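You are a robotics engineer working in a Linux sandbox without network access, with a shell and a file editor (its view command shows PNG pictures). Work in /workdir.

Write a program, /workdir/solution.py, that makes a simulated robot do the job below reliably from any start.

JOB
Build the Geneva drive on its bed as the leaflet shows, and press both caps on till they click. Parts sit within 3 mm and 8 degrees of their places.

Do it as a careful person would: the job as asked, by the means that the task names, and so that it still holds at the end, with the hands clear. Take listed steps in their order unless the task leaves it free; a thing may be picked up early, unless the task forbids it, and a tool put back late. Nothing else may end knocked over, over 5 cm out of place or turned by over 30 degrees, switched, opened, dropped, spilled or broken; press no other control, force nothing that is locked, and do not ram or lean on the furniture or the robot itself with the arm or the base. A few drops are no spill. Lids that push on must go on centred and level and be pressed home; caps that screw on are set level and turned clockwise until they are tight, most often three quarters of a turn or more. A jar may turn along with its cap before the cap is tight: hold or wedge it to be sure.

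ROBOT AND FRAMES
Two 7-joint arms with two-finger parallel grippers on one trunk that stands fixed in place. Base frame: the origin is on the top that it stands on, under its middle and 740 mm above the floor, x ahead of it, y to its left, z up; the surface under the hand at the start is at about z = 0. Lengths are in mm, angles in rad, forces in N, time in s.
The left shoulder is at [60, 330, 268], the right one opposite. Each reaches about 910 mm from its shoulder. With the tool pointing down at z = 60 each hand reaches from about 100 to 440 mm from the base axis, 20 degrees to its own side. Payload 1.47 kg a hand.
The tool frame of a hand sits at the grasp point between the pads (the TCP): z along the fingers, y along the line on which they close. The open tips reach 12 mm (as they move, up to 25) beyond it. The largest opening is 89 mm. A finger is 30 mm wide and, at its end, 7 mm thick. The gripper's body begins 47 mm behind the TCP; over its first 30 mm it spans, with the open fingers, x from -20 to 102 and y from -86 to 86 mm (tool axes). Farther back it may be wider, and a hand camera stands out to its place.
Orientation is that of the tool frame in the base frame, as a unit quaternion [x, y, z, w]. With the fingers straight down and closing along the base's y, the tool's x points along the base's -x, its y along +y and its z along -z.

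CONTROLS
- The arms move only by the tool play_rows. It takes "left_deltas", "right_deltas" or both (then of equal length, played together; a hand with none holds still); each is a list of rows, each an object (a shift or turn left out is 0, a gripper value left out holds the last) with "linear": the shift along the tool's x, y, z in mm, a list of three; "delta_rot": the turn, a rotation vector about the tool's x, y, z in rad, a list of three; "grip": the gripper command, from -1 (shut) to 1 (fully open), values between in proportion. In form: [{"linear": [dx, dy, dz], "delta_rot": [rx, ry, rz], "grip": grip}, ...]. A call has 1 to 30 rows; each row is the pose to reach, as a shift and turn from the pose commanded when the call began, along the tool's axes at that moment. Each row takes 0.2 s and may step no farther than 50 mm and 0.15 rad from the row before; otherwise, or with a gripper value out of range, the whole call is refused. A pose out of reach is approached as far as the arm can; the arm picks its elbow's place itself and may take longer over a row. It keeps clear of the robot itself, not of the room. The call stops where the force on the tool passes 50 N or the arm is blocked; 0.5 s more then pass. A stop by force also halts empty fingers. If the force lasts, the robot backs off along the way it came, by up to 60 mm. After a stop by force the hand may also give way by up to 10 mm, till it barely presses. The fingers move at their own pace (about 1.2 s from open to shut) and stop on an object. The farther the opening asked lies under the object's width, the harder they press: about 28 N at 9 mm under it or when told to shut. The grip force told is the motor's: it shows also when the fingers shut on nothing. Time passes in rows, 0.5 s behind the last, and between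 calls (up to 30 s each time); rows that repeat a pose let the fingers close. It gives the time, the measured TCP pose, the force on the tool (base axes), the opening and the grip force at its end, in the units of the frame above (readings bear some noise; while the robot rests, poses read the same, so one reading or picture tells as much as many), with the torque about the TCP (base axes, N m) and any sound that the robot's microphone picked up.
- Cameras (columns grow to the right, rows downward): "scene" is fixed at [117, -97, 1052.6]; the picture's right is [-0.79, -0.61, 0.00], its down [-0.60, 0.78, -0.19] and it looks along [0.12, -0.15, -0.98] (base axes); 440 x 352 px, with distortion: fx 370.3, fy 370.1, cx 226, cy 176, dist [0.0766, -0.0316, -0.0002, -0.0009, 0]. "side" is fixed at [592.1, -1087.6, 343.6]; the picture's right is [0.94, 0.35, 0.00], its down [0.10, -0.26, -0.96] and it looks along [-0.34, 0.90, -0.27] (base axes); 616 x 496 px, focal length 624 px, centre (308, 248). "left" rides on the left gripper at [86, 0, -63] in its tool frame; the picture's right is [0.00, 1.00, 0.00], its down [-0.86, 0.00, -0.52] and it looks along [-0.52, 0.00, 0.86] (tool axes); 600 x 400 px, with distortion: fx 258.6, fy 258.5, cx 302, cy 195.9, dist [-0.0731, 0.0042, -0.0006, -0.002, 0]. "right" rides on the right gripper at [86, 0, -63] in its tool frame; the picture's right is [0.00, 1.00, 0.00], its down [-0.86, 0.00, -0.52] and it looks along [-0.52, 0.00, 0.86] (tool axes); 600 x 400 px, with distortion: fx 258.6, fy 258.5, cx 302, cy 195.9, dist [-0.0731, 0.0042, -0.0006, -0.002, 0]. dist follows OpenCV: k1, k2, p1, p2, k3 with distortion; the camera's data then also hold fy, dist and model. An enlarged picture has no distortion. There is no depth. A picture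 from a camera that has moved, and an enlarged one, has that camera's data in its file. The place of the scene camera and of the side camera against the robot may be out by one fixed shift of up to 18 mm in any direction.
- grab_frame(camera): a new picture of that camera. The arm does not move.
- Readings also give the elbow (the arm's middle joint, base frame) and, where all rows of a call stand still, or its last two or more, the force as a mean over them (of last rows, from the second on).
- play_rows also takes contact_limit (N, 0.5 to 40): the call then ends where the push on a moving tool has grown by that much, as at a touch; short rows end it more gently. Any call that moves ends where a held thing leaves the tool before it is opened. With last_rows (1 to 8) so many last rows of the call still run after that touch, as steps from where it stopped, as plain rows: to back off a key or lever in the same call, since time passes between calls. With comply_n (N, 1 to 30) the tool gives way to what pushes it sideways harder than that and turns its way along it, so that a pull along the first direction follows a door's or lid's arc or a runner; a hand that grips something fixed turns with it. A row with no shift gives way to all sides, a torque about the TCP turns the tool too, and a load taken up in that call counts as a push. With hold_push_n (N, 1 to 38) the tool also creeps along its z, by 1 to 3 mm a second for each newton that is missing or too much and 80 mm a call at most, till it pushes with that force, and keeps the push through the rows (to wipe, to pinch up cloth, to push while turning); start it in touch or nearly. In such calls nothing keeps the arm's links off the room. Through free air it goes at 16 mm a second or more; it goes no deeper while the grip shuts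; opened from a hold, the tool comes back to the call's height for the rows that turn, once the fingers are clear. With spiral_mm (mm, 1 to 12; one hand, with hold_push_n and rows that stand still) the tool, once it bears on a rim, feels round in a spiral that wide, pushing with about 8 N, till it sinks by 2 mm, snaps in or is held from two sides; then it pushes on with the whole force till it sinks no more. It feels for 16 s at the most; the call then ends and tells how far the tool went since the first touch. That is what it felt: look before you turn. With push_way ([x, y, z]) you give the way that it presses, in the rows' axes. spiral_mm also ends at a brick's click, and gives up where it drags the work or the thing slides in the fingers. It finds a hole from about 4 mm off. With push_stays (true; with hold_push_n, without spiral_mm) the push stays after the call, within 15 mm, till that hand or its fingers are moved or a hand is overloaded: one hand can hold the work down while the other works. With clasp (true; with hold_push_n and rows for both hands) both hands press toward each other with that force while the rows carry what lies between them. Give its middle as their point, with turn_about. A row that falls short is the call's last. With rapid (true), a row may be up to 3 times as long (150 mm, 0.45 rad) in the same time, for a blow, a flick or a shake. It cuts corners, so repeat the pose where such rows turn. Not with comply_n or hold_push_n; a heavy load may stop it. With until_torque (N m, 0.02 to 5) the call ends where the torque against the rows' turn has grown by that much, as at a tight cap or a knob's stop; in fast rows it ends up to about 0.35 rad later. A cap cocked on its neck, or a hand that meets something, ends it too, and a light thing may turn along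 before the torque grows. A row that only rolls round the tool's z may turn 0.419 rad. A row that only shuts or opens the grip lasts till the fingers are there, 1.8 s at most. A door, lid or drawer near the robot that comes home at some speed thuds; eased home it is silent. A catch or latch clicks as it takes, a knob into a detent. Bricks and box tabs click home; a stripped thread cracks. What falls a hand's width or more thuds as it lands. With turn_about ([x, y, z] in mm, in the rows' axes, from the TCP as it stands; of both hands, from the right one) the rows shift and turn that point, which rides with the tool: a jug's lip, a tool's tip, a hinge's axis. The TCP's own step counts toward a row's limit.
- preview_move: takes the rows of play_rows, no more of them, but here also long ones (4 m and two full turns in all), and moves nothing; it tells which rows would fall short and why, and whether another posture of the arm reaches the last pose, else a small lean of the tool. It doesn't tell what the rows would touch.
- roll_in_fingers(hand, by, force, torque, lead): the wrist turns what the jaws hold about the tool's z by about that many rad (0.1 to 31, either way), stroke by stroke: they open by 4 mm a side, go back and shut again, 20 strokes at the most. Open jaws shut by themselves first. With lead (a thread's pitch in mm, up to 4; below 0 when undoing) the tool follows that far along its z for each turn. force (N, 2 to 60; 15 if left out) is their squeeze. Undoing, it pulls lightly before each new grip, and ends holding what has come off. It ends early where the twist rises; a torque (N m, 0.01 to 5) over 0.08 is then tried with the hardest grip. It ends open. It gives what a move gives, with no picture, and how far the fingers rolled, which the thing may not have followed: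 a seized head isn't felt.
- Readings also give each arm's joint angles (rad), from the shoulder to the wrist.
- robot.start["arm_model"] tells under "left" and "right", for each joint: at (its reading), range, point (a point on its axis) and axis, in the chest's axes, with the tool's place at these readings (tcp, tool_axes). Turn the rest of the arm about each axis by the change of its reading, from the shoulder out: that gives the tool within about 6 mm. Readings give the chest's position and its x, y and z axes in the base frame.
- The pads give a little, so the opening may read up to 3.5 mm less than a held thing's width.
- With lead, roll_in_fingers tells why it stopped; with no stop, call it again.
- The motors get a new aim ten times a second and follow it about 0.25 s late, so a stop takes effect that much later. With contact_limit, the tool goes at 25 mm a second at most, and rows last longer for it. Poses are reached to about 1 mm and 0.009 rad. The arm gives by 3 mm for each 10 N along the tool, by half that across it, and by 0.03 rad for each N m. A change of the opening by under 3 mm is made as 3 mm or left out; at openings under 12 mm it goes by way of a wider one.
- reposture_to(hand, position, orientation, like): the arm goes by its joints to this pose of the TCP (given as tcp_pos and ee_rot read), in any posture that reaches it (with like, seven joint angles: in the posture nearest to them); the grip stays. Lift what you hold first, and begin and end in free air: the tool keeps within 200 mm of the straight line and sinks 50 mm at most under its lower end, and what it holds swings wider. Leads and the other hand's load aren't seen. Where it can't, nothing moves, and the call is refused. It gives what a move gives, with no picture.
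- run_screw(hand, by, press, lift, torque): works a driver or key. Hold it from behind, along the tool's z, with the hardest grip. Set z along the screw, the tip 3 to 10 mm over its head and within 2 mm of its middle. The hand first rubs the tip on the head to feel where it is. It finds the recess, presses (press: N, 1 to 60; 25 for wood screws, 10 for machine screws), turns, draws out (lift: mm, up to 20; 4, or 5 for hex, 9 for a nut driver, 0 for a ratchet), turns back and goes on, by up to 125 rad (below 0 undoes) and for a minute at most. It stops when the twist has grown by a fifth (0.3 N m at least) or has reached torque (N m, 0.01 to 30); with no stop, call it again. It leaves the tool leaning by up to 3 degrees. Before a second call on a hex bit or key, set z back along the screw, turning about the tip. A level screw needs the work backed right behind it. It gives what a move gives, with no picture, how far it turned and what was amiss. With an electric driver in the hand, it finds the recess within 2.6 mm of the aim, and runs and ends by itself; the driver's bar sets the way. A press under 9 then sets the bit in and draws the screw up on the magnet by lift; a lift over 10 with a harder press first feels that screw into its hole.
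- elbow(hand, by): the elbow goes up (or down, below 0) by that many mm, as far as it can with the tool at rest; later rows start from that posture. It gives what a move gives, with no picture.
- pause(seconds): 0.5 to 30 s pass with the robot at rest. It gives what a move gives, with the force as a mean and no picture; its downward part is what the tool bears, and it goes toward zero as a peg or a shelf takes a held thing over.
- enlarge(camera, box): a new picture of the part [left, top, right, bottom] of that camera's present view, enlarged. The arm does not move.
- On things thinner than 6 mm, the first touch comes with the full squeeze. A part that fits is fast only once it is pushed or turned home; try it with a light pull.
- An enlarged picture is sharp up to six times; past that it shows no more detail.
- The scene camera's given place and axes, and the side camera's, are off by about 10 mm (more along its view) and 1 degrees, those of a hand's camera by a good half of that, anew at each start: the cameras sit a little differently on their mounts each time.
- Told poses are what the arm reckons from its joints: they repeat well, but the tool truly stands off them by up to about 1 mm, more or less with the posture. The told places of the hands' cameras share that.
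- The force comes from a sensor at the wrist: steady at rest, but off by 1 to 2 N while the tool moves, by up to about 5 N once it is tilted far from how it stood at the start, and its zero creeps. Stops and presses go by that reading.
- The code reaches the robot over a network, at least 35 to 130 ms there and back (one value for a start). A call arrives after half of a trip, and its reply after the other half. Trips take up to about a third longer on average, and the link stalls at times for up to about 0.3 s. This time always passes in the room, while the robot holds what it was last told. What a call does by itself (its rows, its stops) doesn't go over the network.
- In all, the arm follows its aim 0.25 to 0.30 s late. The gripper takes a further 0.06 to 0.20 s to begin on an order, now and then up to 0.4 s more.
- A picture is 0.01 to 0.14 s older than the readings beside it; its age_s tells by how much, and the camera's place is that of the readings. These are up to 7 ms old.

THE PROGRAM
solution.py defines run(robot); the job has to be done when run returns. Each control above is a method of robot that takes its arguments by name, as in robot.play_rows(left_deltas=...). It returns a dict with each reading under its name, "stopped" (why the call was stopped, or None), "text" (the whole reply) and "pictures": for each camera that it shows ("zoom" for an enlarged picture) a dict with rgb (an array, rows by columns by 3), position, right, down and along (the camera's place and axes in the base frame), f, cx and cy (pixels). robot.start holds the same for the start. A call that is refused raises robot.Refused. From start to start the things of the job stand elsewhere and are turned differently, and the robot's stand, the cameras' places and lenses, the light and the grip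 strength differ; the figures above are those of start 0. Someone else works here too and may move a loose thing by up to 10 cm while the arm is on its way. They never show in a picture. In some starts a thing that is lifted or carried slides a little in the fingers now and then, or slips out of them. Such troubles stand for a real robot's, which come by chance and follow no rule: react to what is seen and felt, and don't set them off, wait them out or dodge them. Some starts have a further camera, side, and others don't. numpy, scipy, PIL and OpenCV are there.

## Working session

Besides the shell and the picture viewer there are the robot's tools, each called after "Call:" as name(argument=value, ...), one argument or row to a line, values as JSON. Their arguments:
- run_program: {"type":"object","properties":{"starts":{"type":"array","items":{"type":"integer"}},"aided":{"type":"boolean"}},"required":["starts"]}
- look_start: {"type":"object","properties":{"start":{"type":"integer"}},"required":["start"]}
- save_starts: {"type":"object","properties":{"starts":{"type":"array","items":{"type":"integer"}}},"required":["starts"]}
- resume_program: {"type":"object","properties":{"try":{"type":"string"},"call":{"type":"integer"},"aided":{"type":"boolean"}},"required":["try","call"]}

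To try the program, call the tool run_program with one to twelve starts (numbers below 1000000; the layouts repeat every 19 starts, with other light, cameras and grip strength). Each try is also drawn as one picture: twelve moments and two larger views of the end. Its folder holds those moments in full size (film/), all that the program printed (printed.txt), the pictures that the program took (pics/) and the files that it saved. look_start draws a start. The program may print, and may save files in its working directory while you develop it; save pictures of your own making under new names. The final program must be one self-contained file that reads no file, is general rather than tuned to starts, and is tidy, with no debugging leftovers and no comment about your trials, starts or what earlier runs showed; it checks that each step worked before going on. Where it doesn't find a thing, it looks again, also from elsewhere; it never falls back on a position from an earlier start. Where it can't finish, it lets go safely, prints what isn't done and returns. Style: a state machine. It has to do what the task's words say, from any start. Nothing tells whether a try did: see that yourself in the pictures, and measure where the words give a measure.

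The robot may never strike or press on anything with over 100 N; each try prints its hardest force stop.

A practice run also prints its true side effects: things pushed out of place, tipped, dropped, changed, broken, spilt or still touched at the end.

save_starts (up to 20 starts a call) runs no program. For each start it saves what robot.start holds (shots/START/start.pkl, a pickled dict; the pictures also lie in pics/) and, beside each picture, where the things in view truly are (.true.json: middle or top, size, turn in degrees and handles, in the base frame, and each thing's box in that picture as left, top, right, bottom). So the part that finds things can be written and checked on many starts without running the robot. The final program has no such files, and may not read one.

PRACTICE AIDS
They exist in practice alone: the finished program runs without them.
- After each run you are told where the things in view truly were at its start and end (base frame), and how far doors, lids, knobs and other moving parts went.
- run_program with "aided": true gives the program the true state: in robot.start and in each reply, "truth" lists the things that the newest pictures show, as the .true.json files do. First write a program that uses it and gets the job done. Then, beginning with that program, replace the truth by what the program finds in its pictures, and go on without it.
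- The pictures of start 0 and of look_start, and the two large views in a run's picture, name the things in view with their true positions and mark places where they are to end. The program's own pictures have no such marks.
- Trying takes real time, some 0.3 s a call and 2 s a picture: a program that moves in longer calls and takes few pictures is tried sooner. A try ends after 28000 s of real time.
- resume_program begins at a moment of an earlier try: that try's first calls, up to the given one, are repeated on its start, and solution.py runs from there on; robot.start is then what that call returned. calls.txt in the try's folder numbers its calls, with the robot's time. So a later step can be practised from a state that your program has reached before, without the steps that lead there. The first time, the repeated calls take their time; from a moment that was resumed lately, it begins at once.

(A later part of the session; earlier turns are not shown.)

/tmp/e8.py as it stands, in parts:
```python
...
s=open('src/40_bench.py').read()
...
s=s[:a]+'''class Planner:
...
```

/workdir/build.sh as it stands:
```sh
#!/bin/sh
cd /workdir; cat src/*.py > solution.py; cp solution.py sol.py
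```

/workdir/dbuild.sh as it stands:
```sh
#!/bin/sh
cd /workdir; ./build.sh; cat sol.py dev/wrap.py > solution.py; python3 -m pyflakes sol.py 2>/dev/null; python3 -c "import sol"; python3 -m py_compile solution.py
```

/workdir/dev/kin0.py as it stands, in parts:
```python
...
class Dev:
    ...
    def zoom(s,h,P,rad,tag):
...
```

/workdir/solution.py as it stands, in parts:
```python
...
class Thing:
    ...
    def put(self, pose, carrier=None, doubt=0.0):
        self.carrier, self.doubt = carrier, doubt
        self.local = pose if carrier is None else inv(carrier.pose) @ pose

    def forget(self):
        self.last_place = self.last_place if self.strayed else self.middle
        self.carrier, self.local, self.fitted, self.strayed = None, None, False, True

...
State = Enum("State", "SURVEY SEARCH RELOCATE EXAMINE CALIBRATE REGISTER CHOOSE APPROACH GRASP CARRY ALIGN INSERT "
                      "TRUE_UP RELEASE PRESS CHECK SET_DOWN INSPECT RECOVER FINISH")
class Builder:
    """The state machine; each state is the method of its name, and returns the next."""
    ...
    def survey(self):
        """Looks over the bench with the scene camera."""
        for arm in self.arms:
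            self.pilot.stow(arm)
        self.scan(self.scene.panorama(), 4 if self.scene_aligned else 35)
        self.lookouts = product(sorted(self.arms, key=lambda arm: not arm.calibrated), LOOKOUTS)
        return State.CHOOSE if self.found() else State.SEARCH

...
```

```bash
cd /workdir; ./dbuild.sh; cat >> solution.py <<'E'
_reg = Builder.register
def register(self):
    _reg(self); self.survey()
    self.part = p = self.bench.parts[0]; p.handled = True
    p.put(p.home); p.forget()
    return State.RELOCATE
Builder.register = register
_ch = Builder.choose
def choose(self):
    if self.bench.parts[0].fitted: return State.FINISH
    return _ch(self)
Builder.choose = choose
E
```

```text
(no output)
```

Call:
resume_program(
  try="043_start176",
  call=128,
  aided=true,
)

```text
start 176: the program crashed; ended at 159 s after 0 calls; force stops 0; side effects: none; picture: runs/044_start176/film.png
truly, at the start (base frame, mm): drive bed middle [355.0, -192.0, 38.0], turned -38.0 degrees; short collar middle [132.0, -224.0, 4.0], turned 40.0 degrees; tall collar middle [491.0, -535.0, 9.0], turned -8.0 degrees; crank wheel middle [185.0, 142.0, 22.0], turned 68.0 degrees; pin roller middle [196.0, -121.0, 5.0], turned 161.0 degrees; star wheel middle [590.0, -249.0, 17.0], turned 139.0 degrees; crank handle middle [125.0, 17.0, 20.0], turned 62.0 degrees; index dial middle [413.0, -425.0, 5.0], turned 171.0 degrees; dial pointer middle [271.0, 53.0, 34.0], turned -59.0 degrees; post cap middle [216.0, -236.0, 8.0], turned 35.0 degrees; post cap middle [529.0, -363.0, 8.0], turned 3.0 degrees; leaflet middle [551.0, 66.0, 133.0], turned -43.0 degrees; pointer block middle [271.0, 55.0, 11.0], turned -59.0 degrees
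truly, at the end (base frame, mm): drive bed middle [355.0, -192.0, 38.0], turned -38.0 degrees; short collar middle [315.0, -159.0, 75.0], turned 52.0 degrees; tall collar middle [491.0, -535.0, 9.0], turned -8.0 degrees; crank wheel middle [185.0, 142.0, 22.0], turned 68.0 degrees; pin roller middle [196.0, -121.0, 5.0], turned 161.0 degrees; star wheel middle [590.0, -249.0, 17.0], turned 139.0 degrees; crank handle middle [125.0, 17.0, 20.0], turned 62.0 degrees; index dial middle [413.0, -425.0, 5.0], turned 171.0 degrees; dial pointer middle [271.0, 53.0, 34.0], turned -59.0 degrees; post cap middle [216.0, -236.0, 8.0], turned 35.0 degrees; post cap middle [529.0, -363.0, 8.0], turned 3.0 degrees; pointer block middle [271.0, 55.0, 11.0], turned -59.0 degrees; leaflet middle [551.0, 66.0, 133.0], turned -43.0 degrees
Traceback (most recent call last):
  File "solution.py", line 2182, in run
    CTX["truth"] = robot.start.get("truth"); _run(Spy(robot)); log("END", time.process_time())
                                             ~~~~^^^^^^^^^^^^
  File "solution.py", line 2038, in run
    Builder(robot).run()
    ~~~~~~~^^^^^^^
  File "solution.py", line 1599, in __init__
    self.arms = [Arm(robot, "right"), Arm(robot, "left")]
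                 ~~~^^^^^^^^^^^^^^^^
  File "solution.py", line 780, in __init__
    self.camera = Camera(robot, side)
                  ~~~~~~^^^^^^^^^^^^^
  File "solution.py", line 505, in __init__
    picture = robot.start["pictures"][name]
              ~~~~~~~~~~~~~~~~~~~~~~~^^^^^^
KeyError: 'right'
```

```bash
cd /workdir; cat >> solution.py <<'E'
_run2 = run
def run(robot):
    robot.start["pictures"] = {n: robot.grab_frame(camera=n)["pictures"][n] for n in ("scene", "left", "right")}
    _run2(robot)
E
```

```text
(no output)
```

Call:
resume_program(
  try="043_start176",
  call=128,
  aided=true,
)

```text
start 176: the program ran to its end; ended at 334 s after 132 calls; force stops 0; side effects: none; picture: runs/045_start176/film.png
truly, at the start (base frame, mm): drive bed middle [355.0, -192.0, 38.0], turned -38.0 degrees; short collar middle [132.0, -224.0, 4.0], turned 40.0 degrees; tall collar middle [491.0, -535.0, 9.0], turned -8.0 degrees; crank wheel middle [185.0, 142.0, 22.0], turned 68.0 degrees; pin roller middle [196.0, -121.0, 5.0], turned 161.0 degrees; star wheel middle [590.0, -249.0, 17.0], turned 139.0 degrees; crank handle middle [125.0, 17.0, 20.0], turned 62.0 degrees; index dial middle [413.0, -425.0, 5.0], turned 171.0 degrees; dial pointer middle [271.0, 53.0, 34.0], turned -59.0 degrees; post cap middle [216.0, -236.0, 8.0], turned 35.0 degrees; post cap middle [529.0, -363.0, 8.0], turned 3.0 degrees; leaflet middle [551.0, 66.0, 133.0], turned -43.0 degrees; pointer block middle [271.0, 55.0, 11.0], turned -59.0 degrees
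truly, at the end (base frame, mm): drive bed middle [355.0, -192.0, 38.0], turned -38.0 degrees; short collar middle [314.0, -160.0, 19.0], turned 39.0 degrees; tall collar middle [491.0, -535.0, 9.0], turned -8.0 degrees; crank wheel middle [185.0, 142.0, 22.0], turned 68.0 degrees; pin roller middle [196.0, -121.0, 5.0], turned 161.0 degrees; star wheel middle [590.0, -249.0, 17.0], turned 139.0 degrees; crank handle middle [125.0, 17.0, 20.0], turned 62.0 degrees; index dial middle [413.0, -425.0, 5.0], turned 171.0 degrees; dial pointer middle [271.0, 53.0, 34.0], turned -59.0 degrees; post cap middle [216.0, -236.0, 8.0], turned 35.0 degrees; post cap middle [529.0, -363.0, 8.0], turned 3.0 degrees
Not fitted: tall collar, crank wheel, roller, star wheel, handle, dial, pointer, cap, cap
```

```bash
cd /workdir; grep -v "  play\|  repo\|  elbo" runs/045_start176/log.txt | awk '$1>=225' | cut -c1-200; awk '$1>=285 && $1<=320' runs/045_start176/log.txt | grep play | cut -c1-140 | head -20
```

```text
 249.0 #71   POSE11 short collar 0.39 at [ 310.7 -158.9   41.2] tilt 87 true [([315.0, -159.0, 75.0], 20)] 8.8s
 249.0 #71 !! Trouble it is not where it was
 249.0 #71 RECOVER short collar 
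 259.9 #72    paus r 0  {'seconds': 1.5} p [ 331.6 -189.3  153.1] F [-0.4  0.2  0.4] T [-3. -4. -1.] o 88.7    
 259.9 #72 RELOCATE short collar 
 264.2 #79   stock12 
 264.2 #79   LEADS12 short collar last [ 314. -160.] 0.40[ 309. -164.] 0.31[ 322. -153.] 0.22[110.   4.] 0.11[144.  39.] 0.10[140.  25.] 0.09[ 549. -271.] 0.50[ 314. -160.] true [([315.0, -159.0, 75.0
 264.2 #79 CHOOSE short collar 
 264.2 #79 EXAMINE short collar 
 280.5 #93   POSE15 short collar 0.73 at [ 315.1 -159.8   75.2] tilt 20 true [([315.0, -159.0, 75.0], 20)] 10.0s
 280.5 #93 CHOOSE short collar 
 280.5 #93 APPROACH short collar right pick [313.9   3.1 -18.6] place [306.1 -11.6]
 295.6 #97   fit16 short collar 0.80 moved [-0.5 -0.1  0. ] [-0.   0.  -3.1] err [-0.3 -0.9  0.2] 0.0 tilt 20 0.1s
 295.6 #97 GRASP short collar 
 299.0 #101   fit17 short collar 0.82 moved [-0.5 -0.3  0. ] [-0.   0.  -0.9] err [-0.8 -1.2  0.2] 0.0 tilt 20 0.1s
 302.8 #104 CARRY short collar 
 304.8 #107   fit18 short collar 0.89 moved [ 0.5 -0.4  0.2] [-1.4 -0.6  0.1] err [-0.6 -0.8  0.6] 0.0 tilt 1 0.2s
 304.8 #108   fit19 bed 0.70 moved [ 0.  -0.4  0. ] [0. 0. 0.] err [ 1.2 -0.9  1.5] 0.2 tilt 0 0.1s
 304.8 #108 ALIGN short collar 
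 306.9 #112   fit20 short collar 0.88 moved [0.1 0.3 0.2] [ 0.2 -0.2  1.2] err [ 0.3 -0.5  0.9] 0.0 tilt 0 0.2s
 306.9 #113   fit21 bed 0.71 moved [0.1 0.2 0. ] [ 0.  0. -0.] err [ 1.3 -0.8  1.5] 0.1 tilt 0 0.1s
 306.9 #113 INSERT short collar 
 316.6 #117 RELEASE short collar 
 319.6 #119 CHECK short collar 
 321.4 #121   fit22 bed 0.70 moved [-0.1 -0.   0. ] [0. 0. 0.] err [ 1.2 -0.8  1.5] 0.2 tilt 0 0.1s
 321.4 #122   fit23 short collar 0.79 moved [0.1 0.1 0.6] [-0.4  0.6 -1.2] err [ 0.6 -0.3  0.7] 0.0 tilt 0 0.1s
 321.4 #122 FINISH short collar 
 334.4 #129 END 31.506271445
 293.3 #95    play r 8 [-22.2  -9.2   0. ]  p [ 329.  -165.6  209.8] F [-1.  -0.2  0.8] T [  2. -16.  -1.] o 88.7    
 295.6 #96    play r 8 [  6.7 -26.6  83.2]  p [ 323.2 -144.4  125.1] F [-0.8 -0.7  1.8] T [ 16. -15.   1.] o 88.7    
 297.1 #98    play r 1 [0.2 1.3 0.4]  p [ 324.  -145.1  124.5] F [-0.8 -0.2  1.4] T [  9. -14.   2.] o 36.4    
 299.0 #100    play r 3 [ 0.7  0.  29.7] {'contact_limit': 5} p [ 319.5 -154.    96.3] F [-0.7 -0.4  1.5] T [ 12. -14.   2.] o 36.4    
 300.0 #102    play r 1 [-0.6 -0.8  0. ]  p [ 318.3 -153.3   96.5] F [-0.8 -0.4  1.4] T [ 11. -15.   2.] o 36.4    
 301.6 #103    play r 2 [ 0. -0. -0.]  p [ 318.3 -153.4   96.3] F [-0.9 -0.6  1.4] T [  9. -14.   1.] o 25.9    
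 302.8 #104    play r 3 [ -1.    0.4 -24.2]  p [ 322.5 -147.   120. ] F [-0.9 -0.3  1.1] T [ 10. -14.   1.] o 25.9    
 304.8 #106    play r 6 [-14.8   5.8   1.2]  p [ 313.8 -160.4  123.9] F [-0.4 -0.1  0.1] T [ 0. -4. -2.] o 25.9    
 306.0 #109    play r 1 [0.2 0.2 9.5]  p [ 314.8 -160.1  115. ] F [-0.4 -0.1  0.2] T [ 0. -4. -1.] o 25.9    rel [ 1.   0.  73.6] [-0.  -0.4
 306.9 #111    play r 1 [-0.8  0.1  4.6] {'contact_limit': 5} p [ 313.9 -160.6  110.1] F [-0.5  0.3  0.2] T [-6. -7. -1.] o 25.9    rel [-0.
 308.3 #114    play r 2 [0.3 0.1 4.9] {'contact_limit': 5} p [ 313.8 -160.7  104.6] F [-0.4  0.1  0.1] T [-2. -6.  0.] o 25.9    rel [-0.5  
 311.7 #115    play r 14 [ 0.1  0.2 13.4] {'comply_n': 1, 'contact_limit': 8} p [ 313.8 -160.6   91.8] F [-0.5  0.1  0.2] T [-2. -6. -1.] o 
 313.9 #116    play r 8 [ 0.4  0.5 37.6] {'comply_n': 1, 'contact_limit': 12} p [ 313.8 -160.6   54. ] F [-0.6 -0.2  0.2] T [ 2. -6. -1.] o 
 316.6 #117    play r 11 [ 0.1  0.1 10.5] {'comply_n': 1, 'contact_limit': 5} p [ 314.1 -160.5   44. ] F [-0.4  0.   0.1] T [-1. -5.  0.] o 
 318.0 #118    play r 2 [0. 0. 0.]  p [ 314.1 -160.5   44. ] F [-0.4  0.1  0.4] T [-2. -4.  0.] o 36.7    rel [-0.1 -0.   2.8] [-0.1  0.2  0
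 319.6 #119    play r 5 [ -0.7  -1.  -73. ]  p [ 313.8 -160.2  117.1] F [-0.4 -0.1  0.2] T [ 1. -6.  0.] o 36.7    
```

```bash
cd /workdir; ./dbuild.sh; grep -v "  play\|  repo\|  elbo" runs/043_start185/log.txt | awk '$1>=590 && $1<=850' | cut -c1-190
```

```text
 595.8 #466   POSE111 pointer 0.64 at [ 280.8 -195.8    7.4] tilt 49 true [([282.0, -195.0, 6.0], 50)] 20.5s
 595.8 #466 CHOOSE pointer 
 595.8 #466   PLAN stage pick tilt 17 end tilt 63 part 3 2.3s
 595.8 #466 CALIBRATE pointer 
 648.2 #482   fit112 bed 0.79 moved [-1.9  0.6 -2.6] [-0.1  0.1  0. ] err [-1.8  0.1 -1.1] 0.3 tilt 0 0.3s
 653.5 #486   fit113 bed 0.78 moved [ 1.4 -1.9  1.4] [ 0.3 -0.5  0.2] err [-0.4 -1.9  2.9] 0.5 tilt 0 0.3s
 657.6 #490   fit114 bed 0.80 moved [ 0.8 -0.1  1. ] [-0.   0.3  0.1] err [ 0.7 -1.8  2.5] 0.6 tilt 0 0.3s
 657.6 #490   mount [1.3 1.7 0.1] [ 0.4 -0.2  0.3] misfit [3.  2.1 1.1] err [-0.1 -1.6  1.5] 0.2 tilt 0
 657.6 #490   mount [0.1 2.3 1.4] [0.3 0.  0.1] misfit [0.5 0.6] err [-0.  -0.6  1.5] 0.4 tilt 0
 657.6 #490 CHOOSE pointer 
 657.6 #490   PLAN stage pick tilt 17 end tilt 63 part 3 2.1s
 657.6 #490 APPROACH pointer left pick [571.9 -70.5  17.2] place [541.6  57.5]
 664.3 #494   fit115 pointer 0.78 moved [-0.2 -0.5 -0. ] [-0.  -0.   0.7] err [-1.4 -1.3  1.4] -0.4 tilt 50 0.2s
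 664.3 #494 GRASP pointer 
 671.1 #498   fit116 pointer 0.69 moved [-0.7 -1.7 -0. ] [-0. -0. -0.] err [-2.1 -3.   1.4] -0.5 tilt 50 0.1s
 675.0 #501 SET_DOWN pointer 
 686.6 #509   fit117 pointer 0.70 moved [ 6.1  1.8 -0.3] [  1.2 -14.1  -0.3] err [4.1 1.4 0.4] -0.3 tilt 3 0.1s
 694.4 #515 RELOCATE pointer 
 698.2 #522   stock118 
 698.2 #522   LEADS118 pointer last [ 381. -127.] 0.18[ 386. -116.] 0.14[ 422. -134.] 0.33[ 386. -116.] 0.25[ 422. -134.] 0.30[ 381. -127.] true [([389.0, -129.0, 6.0], 50)]
 703.7 #529   stock119 
 703.7 #529   LEADS119 pointer last [ 381. -127.] 0.52[ 396. -132.] 0.41[ 307. -318.] 0.21[ 301. -330.] 0.11[ 334. -297.] 0.95[ 396. -132.] 0.30[ 381. -127.] true [([389.0, -129.0, 6.0], 50)
 703.7 #529 CHOOSE pointer 
 703.7 #529 EXAMINE pointer 
 722.0 #543   POSE122 pointer 0.66 at [ 389.5 -128.9    7.1] tilt 49 true [([389.0, -129.0, 6.0], 50)] 20.1s
 722.0 #543 CHOOSE pointer 
 722.0 #543 APPROACH pointer right pick [397.8 149.9  49.4] place [228.2 111.5]
 773.4 #560   fit123 pointer 0.72 moved [ 0.8  0.8 -0. ] [-0.  -0.   0.2] err [1.2 0.9 1.1] 0.6 tilt 50 0.1s
 773.4 #560 GRASP pointer 
 781.9 #564   fit124 pointer 0.78 moved [-0.5 -0.4  0. ] [-0.  0. -0.] err [0.7 0.5 1.1] 0.6 tilt 50 0.1s
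 786.1 #567 CARRY pointer 
 792.3 #573   fit125 pointer 0.71 moved [ 0.9 -1.1  0.7] [-3.6 -1.5 -0.1] err [-1.4  2.5  2. ] 0.1 tilt 4 0.1s
 792.3 #574   fit126 bed 0.72 moved [0.3 0.7 0. ] [ 0.  -0.  -0.2] err [0.3 0.1 1.5] 0.2 tilt 0 0.1s
 792.3 #574 ALIGN pointer 
 796.9 #578   fit127 pointer 0.79 moved [ 0.3 -0.2 -0.4] [0.2 0.  0.3] err [-0.9  2.4  2.1] 0.4 tilt 1 0.2s
 796.9 #579   fit128 bed 0.75 moved [0.1 0.  0. ] [ 0.  -0.   0.1] err [0.4 0.2 1.5] 0.3 tilt 0 0.1s
 796.9 #579 INSERT pointer 
 801.0 #583   fit129 pointer 0.76 moved [0.4 0.  0.1] [-0.1 -0.1 -0.1] err [-1.   2.3  1.7] 0.4 tilt 0 0.2s
 801.0 #584   fit130 bed 0.77 moved [ 0.1 -0.   0. ] [ 0. -0.  0.] err [0.4 0.2 1.5] 0.3 tilt 0 0.1s
 805.2 #588   fit131 pointer 0.73 moved [ 0.6 -0.9  0. ] [-1.1 -0.8  0.1] err [-0.3  1.5  2.1] 0.5 tilt 0 0.2s
 805.2 #589   fit132 bed 0.74 moved [-0.1  0.1  0. ] [ 0. -0. -0.] err [0.4 0.2 1.5] 0.3 tilt 0 0.1s
 809.4 #593   fit133 pointer 0.73 moved [ 0.3 -0.1 -0.1] [-0.3  0.3 -0.2] err [0.4 0.7 1.3] 0.1 tilt 1 0.2s
 809.4 #594   fit134 bed 0.73 moved [-0.1 -0.   0. ] [ 0. -0. -0.] err [0.3 0.2 1.5] 0.3 tilt 0 0.1s
 813.7 #598   fit135 pointer 0.78 moved [-0.3 -0.4 -0.5] [-0.  -0.1  0. ] err [-0.1  0.8  1.4] 0.2 tilt 1 0.2s
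 813.7 #599   fit136 bed 0.73 moved [ 0.1 -0.3  0. ] [ 0. -0.  0.] err [ 0.4 -0.   1.5] 0.3 tilt 0 0.1s
 818.0 #603   fit137 pointer 0.74 moved [-0.1 -0.1  0.1] [ 0.1 -0.   0.1] err [-0.4  0.7  1.4] 0.3 tilt 1 0.2s
 818.0 #604   fit138 bed 0.74 moved [-0.3  0.3  0. ] [0.  0.  0.1] err [0.2 0.3 1.5] 0.4 tilt 0 0.1s
 824.5 #607 RELEASE pointer 
 827.9 #609 CHECK pointer 
 829.7 #611   fit139 bed 0.75 moved [ 0. -0.  0.] [-0.  -0.  -0.2] err [0.2 0.3 1.5] 0.2 tilt 0 0.1s
 829.7 #612   fit140 pointer 0.68 moved [0.  0.5 0.7] [-0.   0.1  0.4] err [0.2 0.9 0.1] 0.6 tilt 0 0.1s
 829.7 #612 INSPECT pointer 
 836.4 #617   fit141 bed 0.69 moved [-0.4 -0.6  0. ] [0.  0.  0.1] err [-0.2 -0.3  1.5] 0.3 tilt 0 0.1s
 836.4 #618   fit142 handle 0.83 moved [ 0.2 -0.7  0.1] [ 2.1  1.2 -0. ] err [ 0.5 -0.9  0.3] 0.6 tilt 2 0.4s
 836.4 #619   fit143 dial 0.78 moved [ 0.  -0.   0.3] [0.1 0.3 0.4] err [-0.  -0.5  0.3] 0.7 tilt 0 0.1s
 836.4 #620   fit144 pointer 0.70 moved [ 0.1 -0.9 -0.4] [ 0.4 -0.1 -0.4] err [-0.  -1.2 -1. ] 0.3 tilt 0 0.1s
 836.4 #620 CHOOSE pointer 
 836.4 #620 APPROACH cap right pick [258.3   5.    0. ] place [308.6 -28.5]
 840.5 #623   fit145 cap 0.78 moved [ 3.6 -2.6 -0. ] [-0.  0. -1.] err [ 0.4 -0.4 -0.5] 0.0 tilt 0 0.1s
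 840.5 #623 GRASP cap 
 847.0 #627   fit146 cap 0.84 moved [ 0.1 -0.2  0. ] [ 0.  -0.   0.4] err [ 0.5 -0.7 -0.5] 0.0 tilt 0 0.1s
```

```bash
cd /workdir; ./build.sh; tail -5 solution.py; wc -l solution.py; cp -r src src_046
```

```text
                self.pilot.stow(arm)


def run(robot):
    Builder(robot).run()
2038 solution.py
```

Call:
run_program(
  starts=[178,179,180,181,182,183,184,186,187,188,189,190],
)

```text
start 178: the program ran to its end; ended at 513 s after 411 calls; force stops 0; side effects: none; picture: runs/046_start178/film.png
truly, at the start (base frame, mm): drive bed middle [488.0, -67.0, 38.0], turned 91.0 degrees; short collar middle [620.0, 90.0, 4.0], turned -168.0 degrees; tall collar middle [704.0, 50.0, 9.0], turned -107.0 degrees; crank wheel middle [228.0, -1.0, 22.0], turned -63.0 degrees; pin roller middle [363.0, -144.0, 5.0], turned -53.0 degrees; star wheel middle [858.0, 10.0, 17.0], turned -21.0 degrees; crank handle middle [478.0, -307.0, 20.0], turned -41.0 degrees; index dial middle [699.0, -88.0, 5.0], turned -49.0 degrees; dial pointer middle [358.0, 82.0, 34.0], turned 1.0 degrees; post cap middle [822.0, -248.0, 8.0], turned -103.0 degrees; post cap middle [597.0, -88.0, 8.0], turned -56.0 degrees; pointer block middle [356.0, 82.0, 11.0], turned 1.0 degrees; leaflet middle [571.0, 258.0, 133.0], turned -2.0 degrees
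truly, at the end (base frame, mm): drive bed middle [488.0, -67.0, 38.0], turned 91.0 degrees; short collar middle [489.0, -119.0, 19.0], turned -169.0 degrees; tall collar middle [487.0, -49.0, 24.0], turned -43.0 degrees; crank wheel middle [489.0, -119.0, 45.0], turned -88.0 degrees; pin roller middle [490.0, -154.0, 36.0], turned 14.0 degrees; star wheel middle [487.0, -49.0, 49.0], turned 31.0 degrees; crank handle middle [489.0, -133.0, 76.0], turned -88.0 degrees; index dial middle [487.0, -49.0, 61.0], turned -28.0 degrees; dial pointer middle [486.0, 2.0, 41.0], turned 92.0 degrees; post cap middle [489.0, -119.0, 74.0], turned -27.0 degrees; post cap middle [487.0, -49.0, 74.0], turned -44.0 degrees
The Geneva drive is built.

start 179: the program ran to its end; ended at 626 s after 485 calls; force stops 0; side effects: none; picture: runs/046_start179/film.png
truly, at the start (base frame, mm): drive bed middle [500.0, 5.0, 38.0], turned 0.0 degrees; short collar middle [316.0, -248.0, 4.0], turned -34.0 degrees; tall collar middle [611.0, -129.0, 9.0], turned -39.0 degrees; crank wheel middle [220.0, 83.0, 22.0], turned -155.0 degrees; pin roller middle [290.0, -54.0, 5.0], turned -105.0 degrees; star wheel middle [797.0, -120.0, 17.0], turned -169.0 degrees; crank handle middle [458.0, -199.0, 20.0], turned -88.0 degrees; index dial middle [529.0, 147.0, 5.0], turned 85.0 degrees; dial pointer middle [380.0, 144.0, 33.0], turned 13.0 degrees; post cap middle [456.0, -117.0, 8.0], turned -11.0 degrees; post cap middle [685.0, 102.0, 8.0], turned -164.0 degrees; pointer block middle [378.0, 143.0, 11.0], turned 13.0 degrees; leaflet middle [596.0, 324.0, 133.0], turned 7.0 degrees
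truly, at the end (base frame, mm): drive bed middle [500.0, 5.0, 38.0], turned 0.0 degrees; short collar middle [448.0, 5.0, 19.0], turned -33.0 degrees; tall collar middle [518.0, 5.0, 24.0], turned -1.0 degrees; crank wheel middle [448.0, 5.0, 45.0], turned 179.0 degrees; pin roller middle [414.0, 6.0, 36.0], turned -44.0 degrees; star wheel middle [518.0, 5.0, 49.0], turned -180.0 degrees; crank handle middle [434.0, 6.0, 76.0], turned 179.0 degrees; index dial middle [518.0, 5.0, 61.0], turned 60.0 degrees; dial pointer middle [570.0, 5.0, 41.0], turned 0.0 degrees; post cap middle [518.0, 5.0, 74.0], turned -9.0 degrees; post cap middle [448.0, 5.0, 74.0], turned -156.0 degrees
GRASP (crank wheel): it is not where it was
The Geneva drive is built.

start 180: the program ran to its end; ended at 487 s after 415 calls; force stops 0; side effects: none; picture: runs/046_start180/film.png
truly, at the start (base frame, mm): drive bed middle [395.0, -155.0, 38.0], turned 38.0 degrees; short collar middle [260.0, -127.0, 4.0], turned 120.0 degrees; tall collar middle [597.0, -317.0, 9.0], turned 60.0 degrees; crank wheel middle [144.0, -83.0, 22.0], turned 101.0 degrees; pin roller middle [232.0, -226.0, 5.0], turned -89.0 degrees; star wheel middle [308.0, -394.0, 17.0], turned 65.0 degrees; crank handle middle [90.0, 115.0, 20.0], turned 73.0 degrees; index dial middle [513.0, -370.0, 5.0], turned 47.0 degrees; dial pointer middle [270.0, 20.0, 34.0], turned -33.0 degrees; post cap middle [433.0, -352.0, 8.0], turned -154.0 degrees; post cap middle [607.0, -483.0, 8.0], turned -145.0 degrees; leaflet middle [523.0, 46.0, 133.0], turned -46.0 degrees; pointer block middle [269.0, 21.0, 11.0], turned -33.0 degrees
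truly, at the end (base frame, mm): drive bed middle [395.0, -155.0, 38.0], turned 38.0 degrees; short collar middle [354.0, -187.0, 19.0], turned 116.0 degrees; tall collar middle [410.0, -144.0, 24.0], turned 66.0 degrees; crank wheel middle [354.0, -187.0, 45.0], turned -141.0 degrees; pin roller middle [327.0, -209.0, 36.0], turned -94.0 degrees; star wheel middle [409.0, -144.0, 49.0], turned 98.0 degrees; crank handle middle [344.0, -195.0, 76.0], turned -141.0 degrees; index dial middle [410.0, -144.0, 61.0], turned 38.0 degrees; dial pointer middle [451.0, -112.0, 41.0], turned 38.0 degrees; post cap middle [354.0, -187.0, 74.0], turned -130.0 degrees; post cap middle [409.0, -144.0, 74.0], turned -122.0 degrees
The Geneva drive is built.

start 181: the program ran to its end; ended at 504 s after 412 calls; force stops 0; side effects: none; picture: runs/046_start181/film.png
truly, at the start (base frame, mm): drive bed middle [435.0, 172.0, 38.0], turned 70.0 degrees; short collar middle [600.0, 7.0, 4.0], turned -119.0 degrees; tall collar middle [275.0, 165.0, 9.0], turned -76.0 degrees; crank wheel middle [670.0, 187.0, 22.0], turned 83.0 degrees; pin roller middle [740.0, 43.0, 5.0], turned -39.0 degrees; star wheel middle [226.0, 17.0, 17.0], turned 175.0 degrees; crank handle middle [518.0, -35.0, 20.0], turned -93.0 degrees; index dial middle [408.0, -60.0, 5.0], turned 109.0 degrees; dial pointer middle [638.0, -63.0, 34.0], turned -167.0 degrees; post cap middle [222.0, 113.0, 8.0], turned -10.0 degrees; post cap middle [435.0, 2.0, 8.0], turned -62.0 degrees; leaflet middle [564.0, -280.0, 133.0], turned -178.0 degrees; pointer block middle [640.0, -62.0, 11.0], turned -167.0 degrees
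truly, at the end (base frame, mm): drive bed middle [435.0, 172.0, 38.0], turned 70.0 degrees; short collar middle [418.0, 123.0, 19.0], turned -132.0 degrees; tall collar middle [442.0, 189.0, 24.0], turned -86.0 degrees; crank wheel middle [418.0, 123.0, 45.0], turned -109.0 degrees; pin roller middle [406.0, 89.0, 36.0], turned -99.0 degrees; star wheel middle [441.0, 189.0, 49.0], turned -170.0 degrees; crank handle middle [413.0, 110.0, 76.0], turned -109.0 degrees; index dial middle [441.0, 188.0, 61.0], turned 131.0 degrees; dial pointer middle [459.0, 237.0, 41.0], turned 70.0 degrees; post cap middle [441.0, 189.0, 74.0], turned 4.0 degrees; post cap middle [418.0, 123.0, 74.0], turned -113.0 degrees
The Geneva drive is built.

start 182: the program ran to its end; ended at 622 s after 478 calls; force stops 0; side effects: none; picture: runs/046_start182/film.png
truly, at the start (base frame, mm): drive bed middle [583.0, 37.0, 38.0], turned 90.0 degrees; short collar middle [423.0, -135.0, 4.0], turned 56.0 degrees; tall collar middle [726.0, 30.0, 9.0], turned 136.0 degrees; crank wheel middle [271.0, 122.0, 22.0], turned 167.0 degrees; pin roller middle [169.0, -94.0, 5.0], turned 60.0 degrees; star wheel middle [848.0, -32.0, 17.0], turned -142.0 degrees; crank handle middle [370.0, -32.0, 20.0], turned 142.0 degrees; index dial middle [491.0, -125.0, 5.0], turned 153.0 degrees; dial pointer middle [410.0, 107.0, 34.0], turned 29.0 degrees; post cap middle [736.0, -154.0, 8.0], turned -3.0 degrees; post cap middle [474.0, -16.0, 8.0], turned -66.0 degrees; pointer block middle [409.0, 106.0, 11.0], turned 29.0 degrees; leaflet middle [612.0, 282.0, 133.0], turned -5.0 degrees
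truly, at the end (base frame, mm): drive bed middle [583.0, 37.0, 38.0], turned 90.0 degrees; short collar middle [583.0, -15.0, 19.0], turned 53.0 degrees; tall collar middle [583.0, 55.0, 24.0], turned 103.0 degrees; crank wheel middle [584.0, -15.0, 45.0], turned -90.0 degrees; pin roller middle [584.0, -50.0, 36.0], turned 40.0 degrees; star wheel middle [583.0, 55.0, 49.0], turned -89.0 degrees; crank handle middle [584.0, -29.0, 76.0], turned -90.0 degrees; index dial middle [583.0, 55.0, 61.0], turned 150.0 degrees; dial pointer middle [583.0, 106.0, 41.0], turned 91.0 degrees; post cap middle [583.0, -15.0, 74.0], turned 55.0 degrees; post cap middle [583.0, 55.0, 74.0], turned -64.0 degrees
GRASP (crank wheel): it is not where it was
The Geneva drive is built.

start 183: the program ran to its end; ended at 593 s after 498 calls; force stops 0; side effects: none; picture: runs/046_start183/film.png
truly, at the start (base frame, mm): drive bed middle [348.0, -275.0, 38.0], turned -39.0 degrees; short collar middle [177.0, -125.0, 4.0], turned 12.0 degrees; tall collar middle [438.0, -172.0, 9.0], turned -60.0 degrees; crank wheel middle [166.0, 35.0, 22.0], turned 25.0 degrees; pin roller middle [86.0, -215.0, 5.0], turned -117.0 degrees; star wheel middle [585.0, -396.0, 17.0], turned 166.0 degrees; crank handle middle [405.0, -72.0, 20.0], turned 123.0 degrees; index dial middle [381.0, -541.0, 5.0], turned 132.0 degrees; dial pointer middle [292.0, -28.0, 33.0], turned -65.0 degrees; post cap middle [251.0, -379.0, 8.0], turned -178.0 degrees; post cap middle [235.0, -431.0, 8.0], turned 42.0 degrees; leaflet middle [552.0, -7.0, 133.0], turned -46.0 degrees; pointer block middle [291.0, -26.0, 11.0], turned -65.0 degrees; leaflet middle [779.0, 213.0, 133.0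], turned 135.0 degrees
truly, at the end (base frame, mm): drive bed middle [348.0, -275.0, 38.0], turned -39.0 degrees; short collar middle [307.0, -242.0, 19.0], turned -19.0 degrees; tall collar middle [362.0, -286.0, 24.0], turned -71.0 degrees; crank wheel middle [307.0, -242.0, 45.0], turned 141.0 degrees; pin roller middle [280.0, -220.0, 36.0], turned 99.0 degrees; star wheel middle [361.0, -286.0, 49.0], turned 141.0 degrees; crank handle middle [297.0, -233.0, 76.0], turned 141.0 degrees; index dial middle [361.0, -286.0, 61.0], turned 141.0 degrees; dial pointer middle [402.0, -318.0, 41.0], turned -39.0 degrees; post cap middle [307.0, -242.0, 74.0], turned 158.0 degrees; post cap middle [362.0, -286.0, 74.0], turned 73.0 degrees
GRASP (cap): it is not where it was
The Geneva drive is built.

start 184: the program ran to its end; ended at 498 s after 418 calls; force stops 0; side effects: none; picture: runs/046_start184/film.png
truly, at the start (base frame, mm): drive bed middle [316.0, -228.0, 38.0], turned -44.0 degrees; short collar middle [353.0, -77.0, 4.0], turned 91.0 degrees; tall collar middle [408.0, -411.0, 9.0], turned -27.0 degrees; crank wheel middle [202.0, -347.0, 22.0], turned 51.0 degrees; pin roller middle [245.0, -73.0, 5.0], turned 177.0 degrees; star wheel middle [484.0, -329.0, 17.0], turned -33.0 degrees; crank handle middle [139.0, -98.0, 20.0], turned 143.0 degrees; index dial middle [521.0, -199.0, 5.0], turned 125.0 degrees; dial pointer middle [156.0, 10.0, 34.0], turned -36.0 degrees; post cap middle [443.0, -131.0, 8.0], turned 95.0 degrees; post cap middle [459.0, -448.0, 8.0], turned -37.0 degrees; leaflet middle [517.0, 13.0, 133.0], turned -44.0 degrees; pointer block middle [154.0, 11.0, 11.0], turned -36.0 degrees
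truly, at the end (base frame, mm): drive bed middle [316.0, -228.0, 38.0], turned -44.0 degrees; short collar middle [279.0, -191.0, 19.0], turned 91.0 degrees; tall collar middle [329.0, -240.0, 24.0], turned -15.0 degrees; crank wheel middle [279.0, -192.0, 45.0], turned 136.0 degrees; pin roller middle [254.0, -168.0, 36.0], turned 57.0 degrees; star wheel middle [329.0, -241.0, 49.0], turned -45.0 degrees; crank handle middle [269.0, -181.0, 76.0], turned 136.0 degrees; index dial middle [329.0, -241.0, 61.0], turned -105.0 degrees; dial pointer middle [366.0, -277.0, 41.0], turned -44.0 degrees; post cap middle [279.0, -192.0, 74.0], turned 94.0 degrees; post cap middle [329.0, -241.0, 74.0], turned -18.0 degrees
The Geneva drive is built.

start 186: the program ran to its end; ended at 611 s after 461 calls; force stops 0; side effects: none; picture: runs/046_start186/film.png
truly, at the start (base frame, mm): drive bed middle [418.0, -176.0, 38.0], turned 141.0 degrees; short collar middle [213.0, -67.0, 4.0], turned 154.0 degrees; tall collar middle [653.0, 98.0, 9.0], turned 89.0 degrees; crank wheel middle [63.0, 146.0, 22.0], turned -60.0 degrees; pin roller middle [250.0, -23.0, 5.0], turned -119.0 degrees; star wheel middle [630.0, -97.0, 17.0], turned -106.0 degrees; crank handle middle [32.0, -90.0, 20.0], turned 22.0 degrees; index dial middle [338.0, 75.0, 5.0], turned 89.0 degrees; dial pointer middle [192.0, 145.0, 34.0], turned -19.0 degrees; post cap middle [760.0, 50.0, 8.0], turned -96.0 degrees; post cap middle [764.0, -146.0, 8.0], turned 61.0 degrees; leaflet middle [374.0, 351.0, 133.0], turned 1.0 degrees; pointer block middle [191.0, 146.0, 11.0], turned -19.0 degrees
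truly, at the end (base frame, mm): drive bed middle [419.0, -176.0, 38.0], turned 141.0 degrees; short collar middle [459.0, -208.0, 19.0], turned 125.0 degrees; tall collar middle [405.0, -164.0, 24.0], turned 12.0 degrees; crank wheel middle [459.0, -208.0, 45.0], turned -38.0 degrees; pin roller middle [487.0, -230.0, 36.0], turned 151.0 degrees; star wheel middle [405.0, -164.0, 49.0], turned -99.0 degrees; crank handle middle [470.0, -217.0, 76.0], turned -38.0 degrees; index dial middle [405.0, -164.0, 61.0], turned 81.0 degrees; dial pointer middle [364.0, -132.0, 41.0], turned 141.0 degrees; post cap middle [404.0, -165.0, 74.0], turned -48.0 degrees; post cap middle [459.0, -208.0, 74.0], turned 13.0 degrees
CARRY (dial): stopped in row 5 (right hand): the held thing left the tool; the commanded pose is now the measured one
The Geneva drive is built.

start 187: the program ran to its end; ended at 520 s after 415 calls; force stops 0; side effects: none; picture: runs/046_start187/film.png
truly, at the start (base frame, mm): drive bed middle [498.0, -33.0, 38.0], turned 9.0 degrees; short collar middle [460.0, -201.0, 4.0], turned -126.0 degrees; tall collar middle [486.0, 177.0, 9.0], turned 162.0 degrees; crank wheel middle [177.0, -31.0, 22.0], turned 80.0 degrees; pin roller middle [198.0, 72.0, 5.0], turned -31.0 degrees; star wheel middle [742.0, -30.0, 17.0], turned -99.0 degrees; crank handle middle [366.0, -238.0, 20.0], turned 164.0 degrees; index dial middle [555.0, 118.0, 5.0], turned -87.0 degrees; dial pointer middle [393.0, 152.0, 34.0], turned -7.0 degrees; post cap middle [726.0, -146.0, 8.0], turned 72.0 degrees; post cap middle [614.0, -156.0, 8.0], turned -103.0 degrees; pointer block middle [392.0, 152.0, 11.0], turned -7.0 degrees; leaflet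 middle [531.0, 342.0, 133.0], turned 3.0 degrees
truly, at the end (base frame, mm): drive bed middle [498.0, -33.0, 38.0], turned 9.0 degrees; short collar middle [446.0, -41.0, 19.0], turned -115.0 degrees; tall collar middle [515.0, -31.0, 24.0], turned 168.0 degrees; crank wheel middle [447.0, -42.0, 45.0], turned -170.0 degrees; pin roller middle [412.0, -48.0, 36.0], turned -103.0 degrees; star wheel middle [516.0, -30.0, 49.0], turned -110.0 degrees; crank handle middle [432.0, -44.0, 76.0], turned -170.0 degrees; index dial middle [516.0, -30.0, 61.0], turned -110.0 degrees; dial pointer middle [566.0, -22.0, 41.0], turned 10.0 degrees; post cap middle [446.0, -42.0, 74.0], turned 90.0 degrees; post cap middle [515.0, -30.0, 74.0], turned -84.0 degrees
The Geneva drive is built.

start 188: the program ran to its end; ended at 656 s after 497 calls; force stops 0; side effects: none; picture: runs/046_start188/film.png
truly, at the start (base frame, mm): drive bed middle [494.0, -196.0, 38.0], turned -11.0 degrees; short collar middle [435.0, 21.0, 4.0], turned 84.0 degrees; tall collar middle [455.0, 159.0, 9.0], turned -11.0 degrees; crank wheel middle [253.0, 54.0, 22.0], turned -107.0 degrees; pin roller middle [350.0, 61.0, 5.0], turned 32.0 degrees; star wheel middle [810.0, 41.0, 17.0], turned 92.0 degrees; crank handle middle [190.0, 163.0, 20.0], turned -97.0 degrees; index dial middle [535.0, -1.0, 5.0], turned 55.0 degrees; dial pointer middle [380.0, 134.0, 34.0], turned 4.0 degrees; post cap middle [562.0, 155.0, 8.0], turned -174.0 degrees; post cap middle [693.0, -144.0, 8.0], turned 128.0 degrees; pointer block middle [378.0, 134.0, 11.0], turned 4.0 degrees; leaflet middle [605.0, 324.0, 133.0], turned 4.0 degrees
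truly, at the end (base frame, mm): drive bed middle [494.0, -196.0, 38.0], turned -11.0 degrees; short collar middle [443.0, -187.0, 19.0], turned 75.0 degrees; tall collar middle [512.0, -199.0, 24.0], turned -36.0 degrees; crank wheel middle [443.0, -186.0, 45.0], turned 169.0 degrees; pin roller middle [408.0, -180.0, 36.0], turned -42.0 degrees; star wheel middle [511.0, -199.0, 49.0], turned 50.0 degrees; crank handle middle [430.0, -184.0, 76.0], turned 169.0 degrees; index dial middle [511.0, -199.0, 61.0], turned 169.0 degrees; dial pointer middle [561.0, -209.0, 40.0], turned -11.0 degrees; post cap middle [511.0, -199.0, 74.0], turned 160.0 degrees; post cap middle [442.0, -186.0, 74.0], turned 116.0 degrees
GRASP (tall collar): it is not where it was
CARRY (dial): stopped in row 6 (right hand): the held thing left the tool; the commanded pose is now the measured one
EXAMINE (dial): it is not where it was
The Geneva drive is built.

start 189: the program ran to its end; ended at 815 s after 643 calls; force stops 0; side effects: none; picture: runs/046_start189/film.png
truly, at the start (base frame, mm): drive bed middle [400.0, 5.0, 38.0], turned 0.0 degrees; short collar middle [423.0, 104.0, 4.0], turned 113.0 degrees; tall collar middle [388.0, -164.0, 9.0], turned 96.0 degrees; crank wheel middle [175.0, 34.0, 22.0], turned 60.0 degrees; pin roller middle [346.0, -94.0, 5.0], turned 175.0 degrees; star wheel middle [602.0, 112.0, 17.0], turned 100.0 degrees; crank handle middle [364.0, -244.0, 20.0], turned 88.0 degrees; index dial middle [423.0, 196.0, 5.0], turned 94.0 degrees; dial pointer middle [328.0, 181.0, 34.0], turned -21.0 degrees; post cap middle [696.0, -30.0, 8.0], turned -65.0 degrees; post cap middle [581.0, -81.0, 8.0], turned 78.0 degrees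; pointer block middle [327.0, 181.0, 11.0], turned -21.0 degrees; leaflet middle [433.0, 346.0, 133.0], turned -2.0 degrees
truly, at the end (base frame, mm): drive bed middle [400.0, 5.0, 38.0], turned 0.0 degrees; short collar middle [348.0, 5.0, 19.0], turned 121.0 degrees; tall collar middle [418.0, 5.0, 24.0], turned 95.0 degrees; crank wheel middle [348.0, 5.0, 45.0], turned 179.0 degrees; pin roller middle [313.0, 5.0, 36.0], turned 149.0 degrees; star wheel middle [418.0, 5.0, 49.0], turned 120.0 degrees; crank handle middle [334.0, 5.0, 76.0], turned 179.0 degrees; index dial middle [418.0, 5.0, 61.0], turned 120.0 degrees; dial pointer middle [470.0, 5.0, 41.0], turned 0.0 degrees; post cap middle [418.0, 5.0, 74.0], turned -48.0 degrees; post cap middle [348.0, 5.0, 74.0], turned 46.0 degrees
GRASP (short collar): stopped in row 3 (right hand): the held thing left the tool; the commanded pose is now the measured one
CARRY (short collar): it is not in the hand
CARRY (cap): it is not in the hand
CARRY (cap): stopped in row 5 (right hand): the held thing left the tool; the commanded pose is now the measured one
EXAMINE (cap): it is not where it was
The Geneva drive is built.

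start 190: the program ran to its end; ended at 551 s after 443 calls; force stops 0; side effects: none; picture: runs/046_start190/film.png
truly, at the start (base frame, mm): drive bed middle [322.0, -333.0, 38.0], turned -125.0 degrees; short collar middle [166.0, 140.0, 4.0], turned 165.0 degrees; tall collar middle [447.0, -77.0, 9.0], turned -101.0 degrees; crank wheel middle [173.0, -5.0, 22.0], turned -137.0 degrees; pin roller middle [291.0, -170.0, 5.0], turned 36.0 degrees; star wheel middle [564.0, -427.0, 17.0], turned -37.0 degrees; crank handle middle [103.0, -174.0, 20.0], turned -180.0 degrees; index dial middle [454.0, -214.0, 5.0], turned 61.0 degrees; dial pointer middle [339.0, 2.0, 33.0], turned -29.0 degrees; post cap middle [541.0, -214.0, 8.0], turned -89.0 degrees; post cap middle [454.0, -599.0, 8.0], turned -78.0 degrees; leaflet middle [588.0, 12.0, 133.0], turned -46.0 degrees; pointer block middle [337.0, 3.0, 11.0], turned -29.0 degrees
truly, at the end (base frame, mm): drive bed middle [322.0, -333.0, 38.0], turned -125.0 degrees; short collar middle [352.0, -291.0, 19.0], turned 157.0 degrees; tall collar middle [312.0, -348.0, 24.0], turned -93.0 degrees; crank wheel middle [352.0, -291.0, 45.0], turned 55.0 degrees; pin roller middle [372.0, -262.0, 36.0], turned 65.0 degrees; star wheel middle [312.0, -348.0, 49.0], turned -5.0 degrees; crank handle middle [360.0, -280.0, 76.0], turned 55.0 degrees; index dial middle [312.0, -348.0, 61.0], turned 55.0 degrees; dial pointer middle [282.0, -390.0, 41.0], turned -125.0 degrees; post cap middle [352.0, -291.0, 74.0], turned -65.0 degrees; post cap middle [312.0, -348.0, 74.0], turned -72.0 degrees
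GRASP (dial): it is not where it was
The Geneva drive is built.
```

```bash
cd /workdir; ls runs/046_start188 runs/046_start188/film; ls runs/046_start188/pics | tail -8
```

```text
runs/046_start188:
calls.txt
film
film.png
pics
printed.txt
solution.py

runs/046_start188/film:
00_0s.png
01_23s.png
02_59s.png
03_87s.png
04_110s.png
05_139s.png
06_202s.png
07_253s.png
08_313s.png
09_389s.png
10_565s.png
11_656s.png
535_zoom.json
535_zoom.png
536_zoom.json
536_zoom.png
537_zoom.json
537_zoom.png
538_zoom.json
538_zoom.png
```

View /workdir/runs/046_start188/film.png

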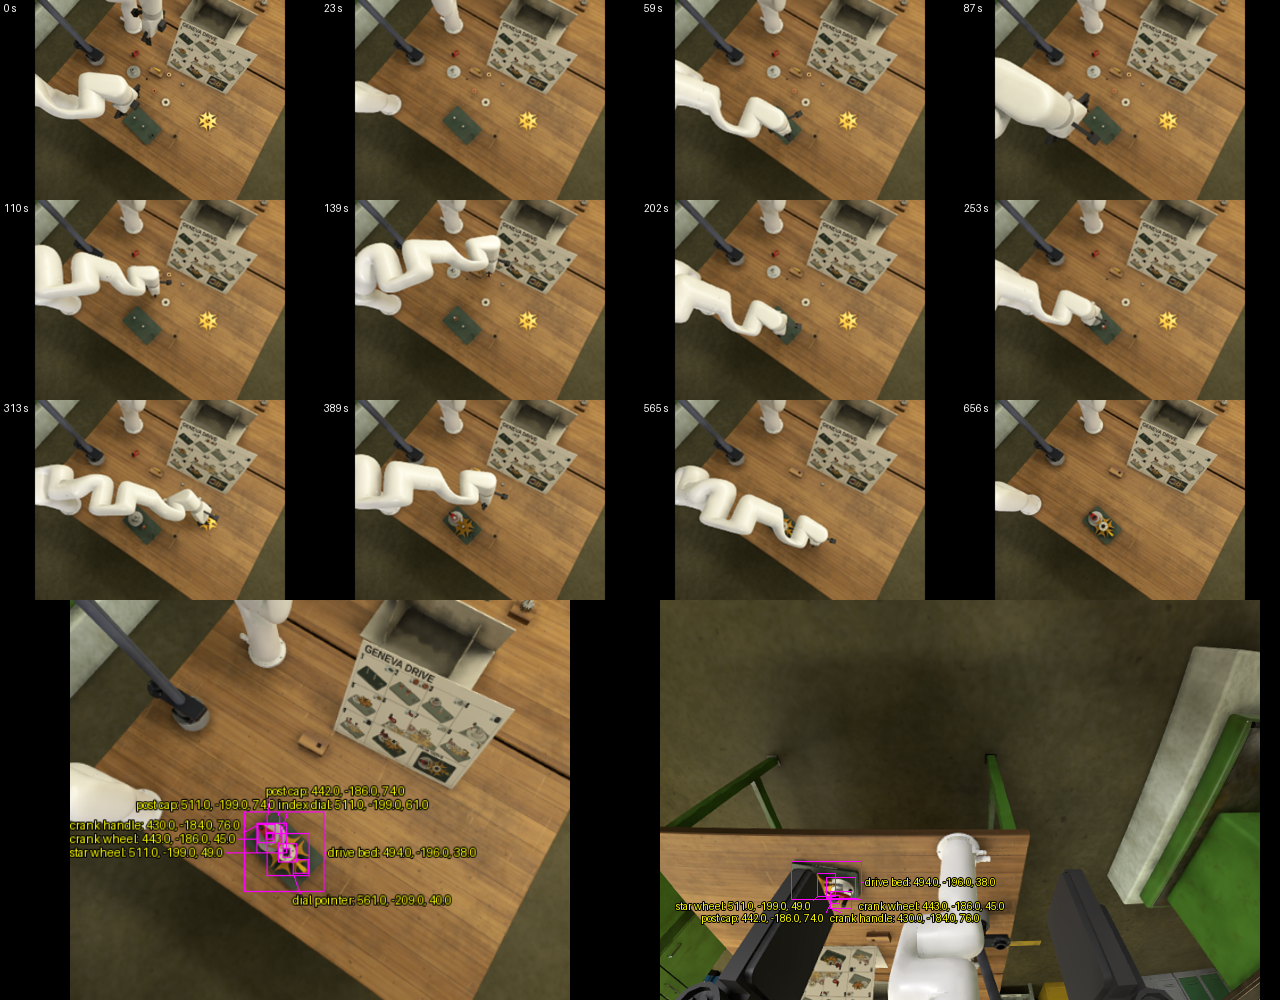

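```bash
cd /workdir; cat > dev/ends.py <<'E'
import glob,sys,cv2,numpy as np
ims=[]
for d in sorted(glob.glob(f'runs/{sys.argv[1]}_start*')):
    p=sorted(glob.glob(d+'/pics/*zoom.png'),key=lambda s:int(s.split('/')[-1].split('_')[0]))[-4]
    im=cv2.resize(cv2.imread(p),(480,320),interpolation=cv2.INTER_AREA); cv2.putText(im,d.split('start')[-1],(5,25),0,0.9,(255,255,0),2); ims.append(im)
while len(ims)%4: ims.append(ims[0]*0)
cv2.imwrite('v/m.jpg',np.vstack([np.hstack(ims[k:k+4]) for k in range(0,len(ims),4)]))
E
python3 dev/ends.py 046
```

```text
(no output)
```

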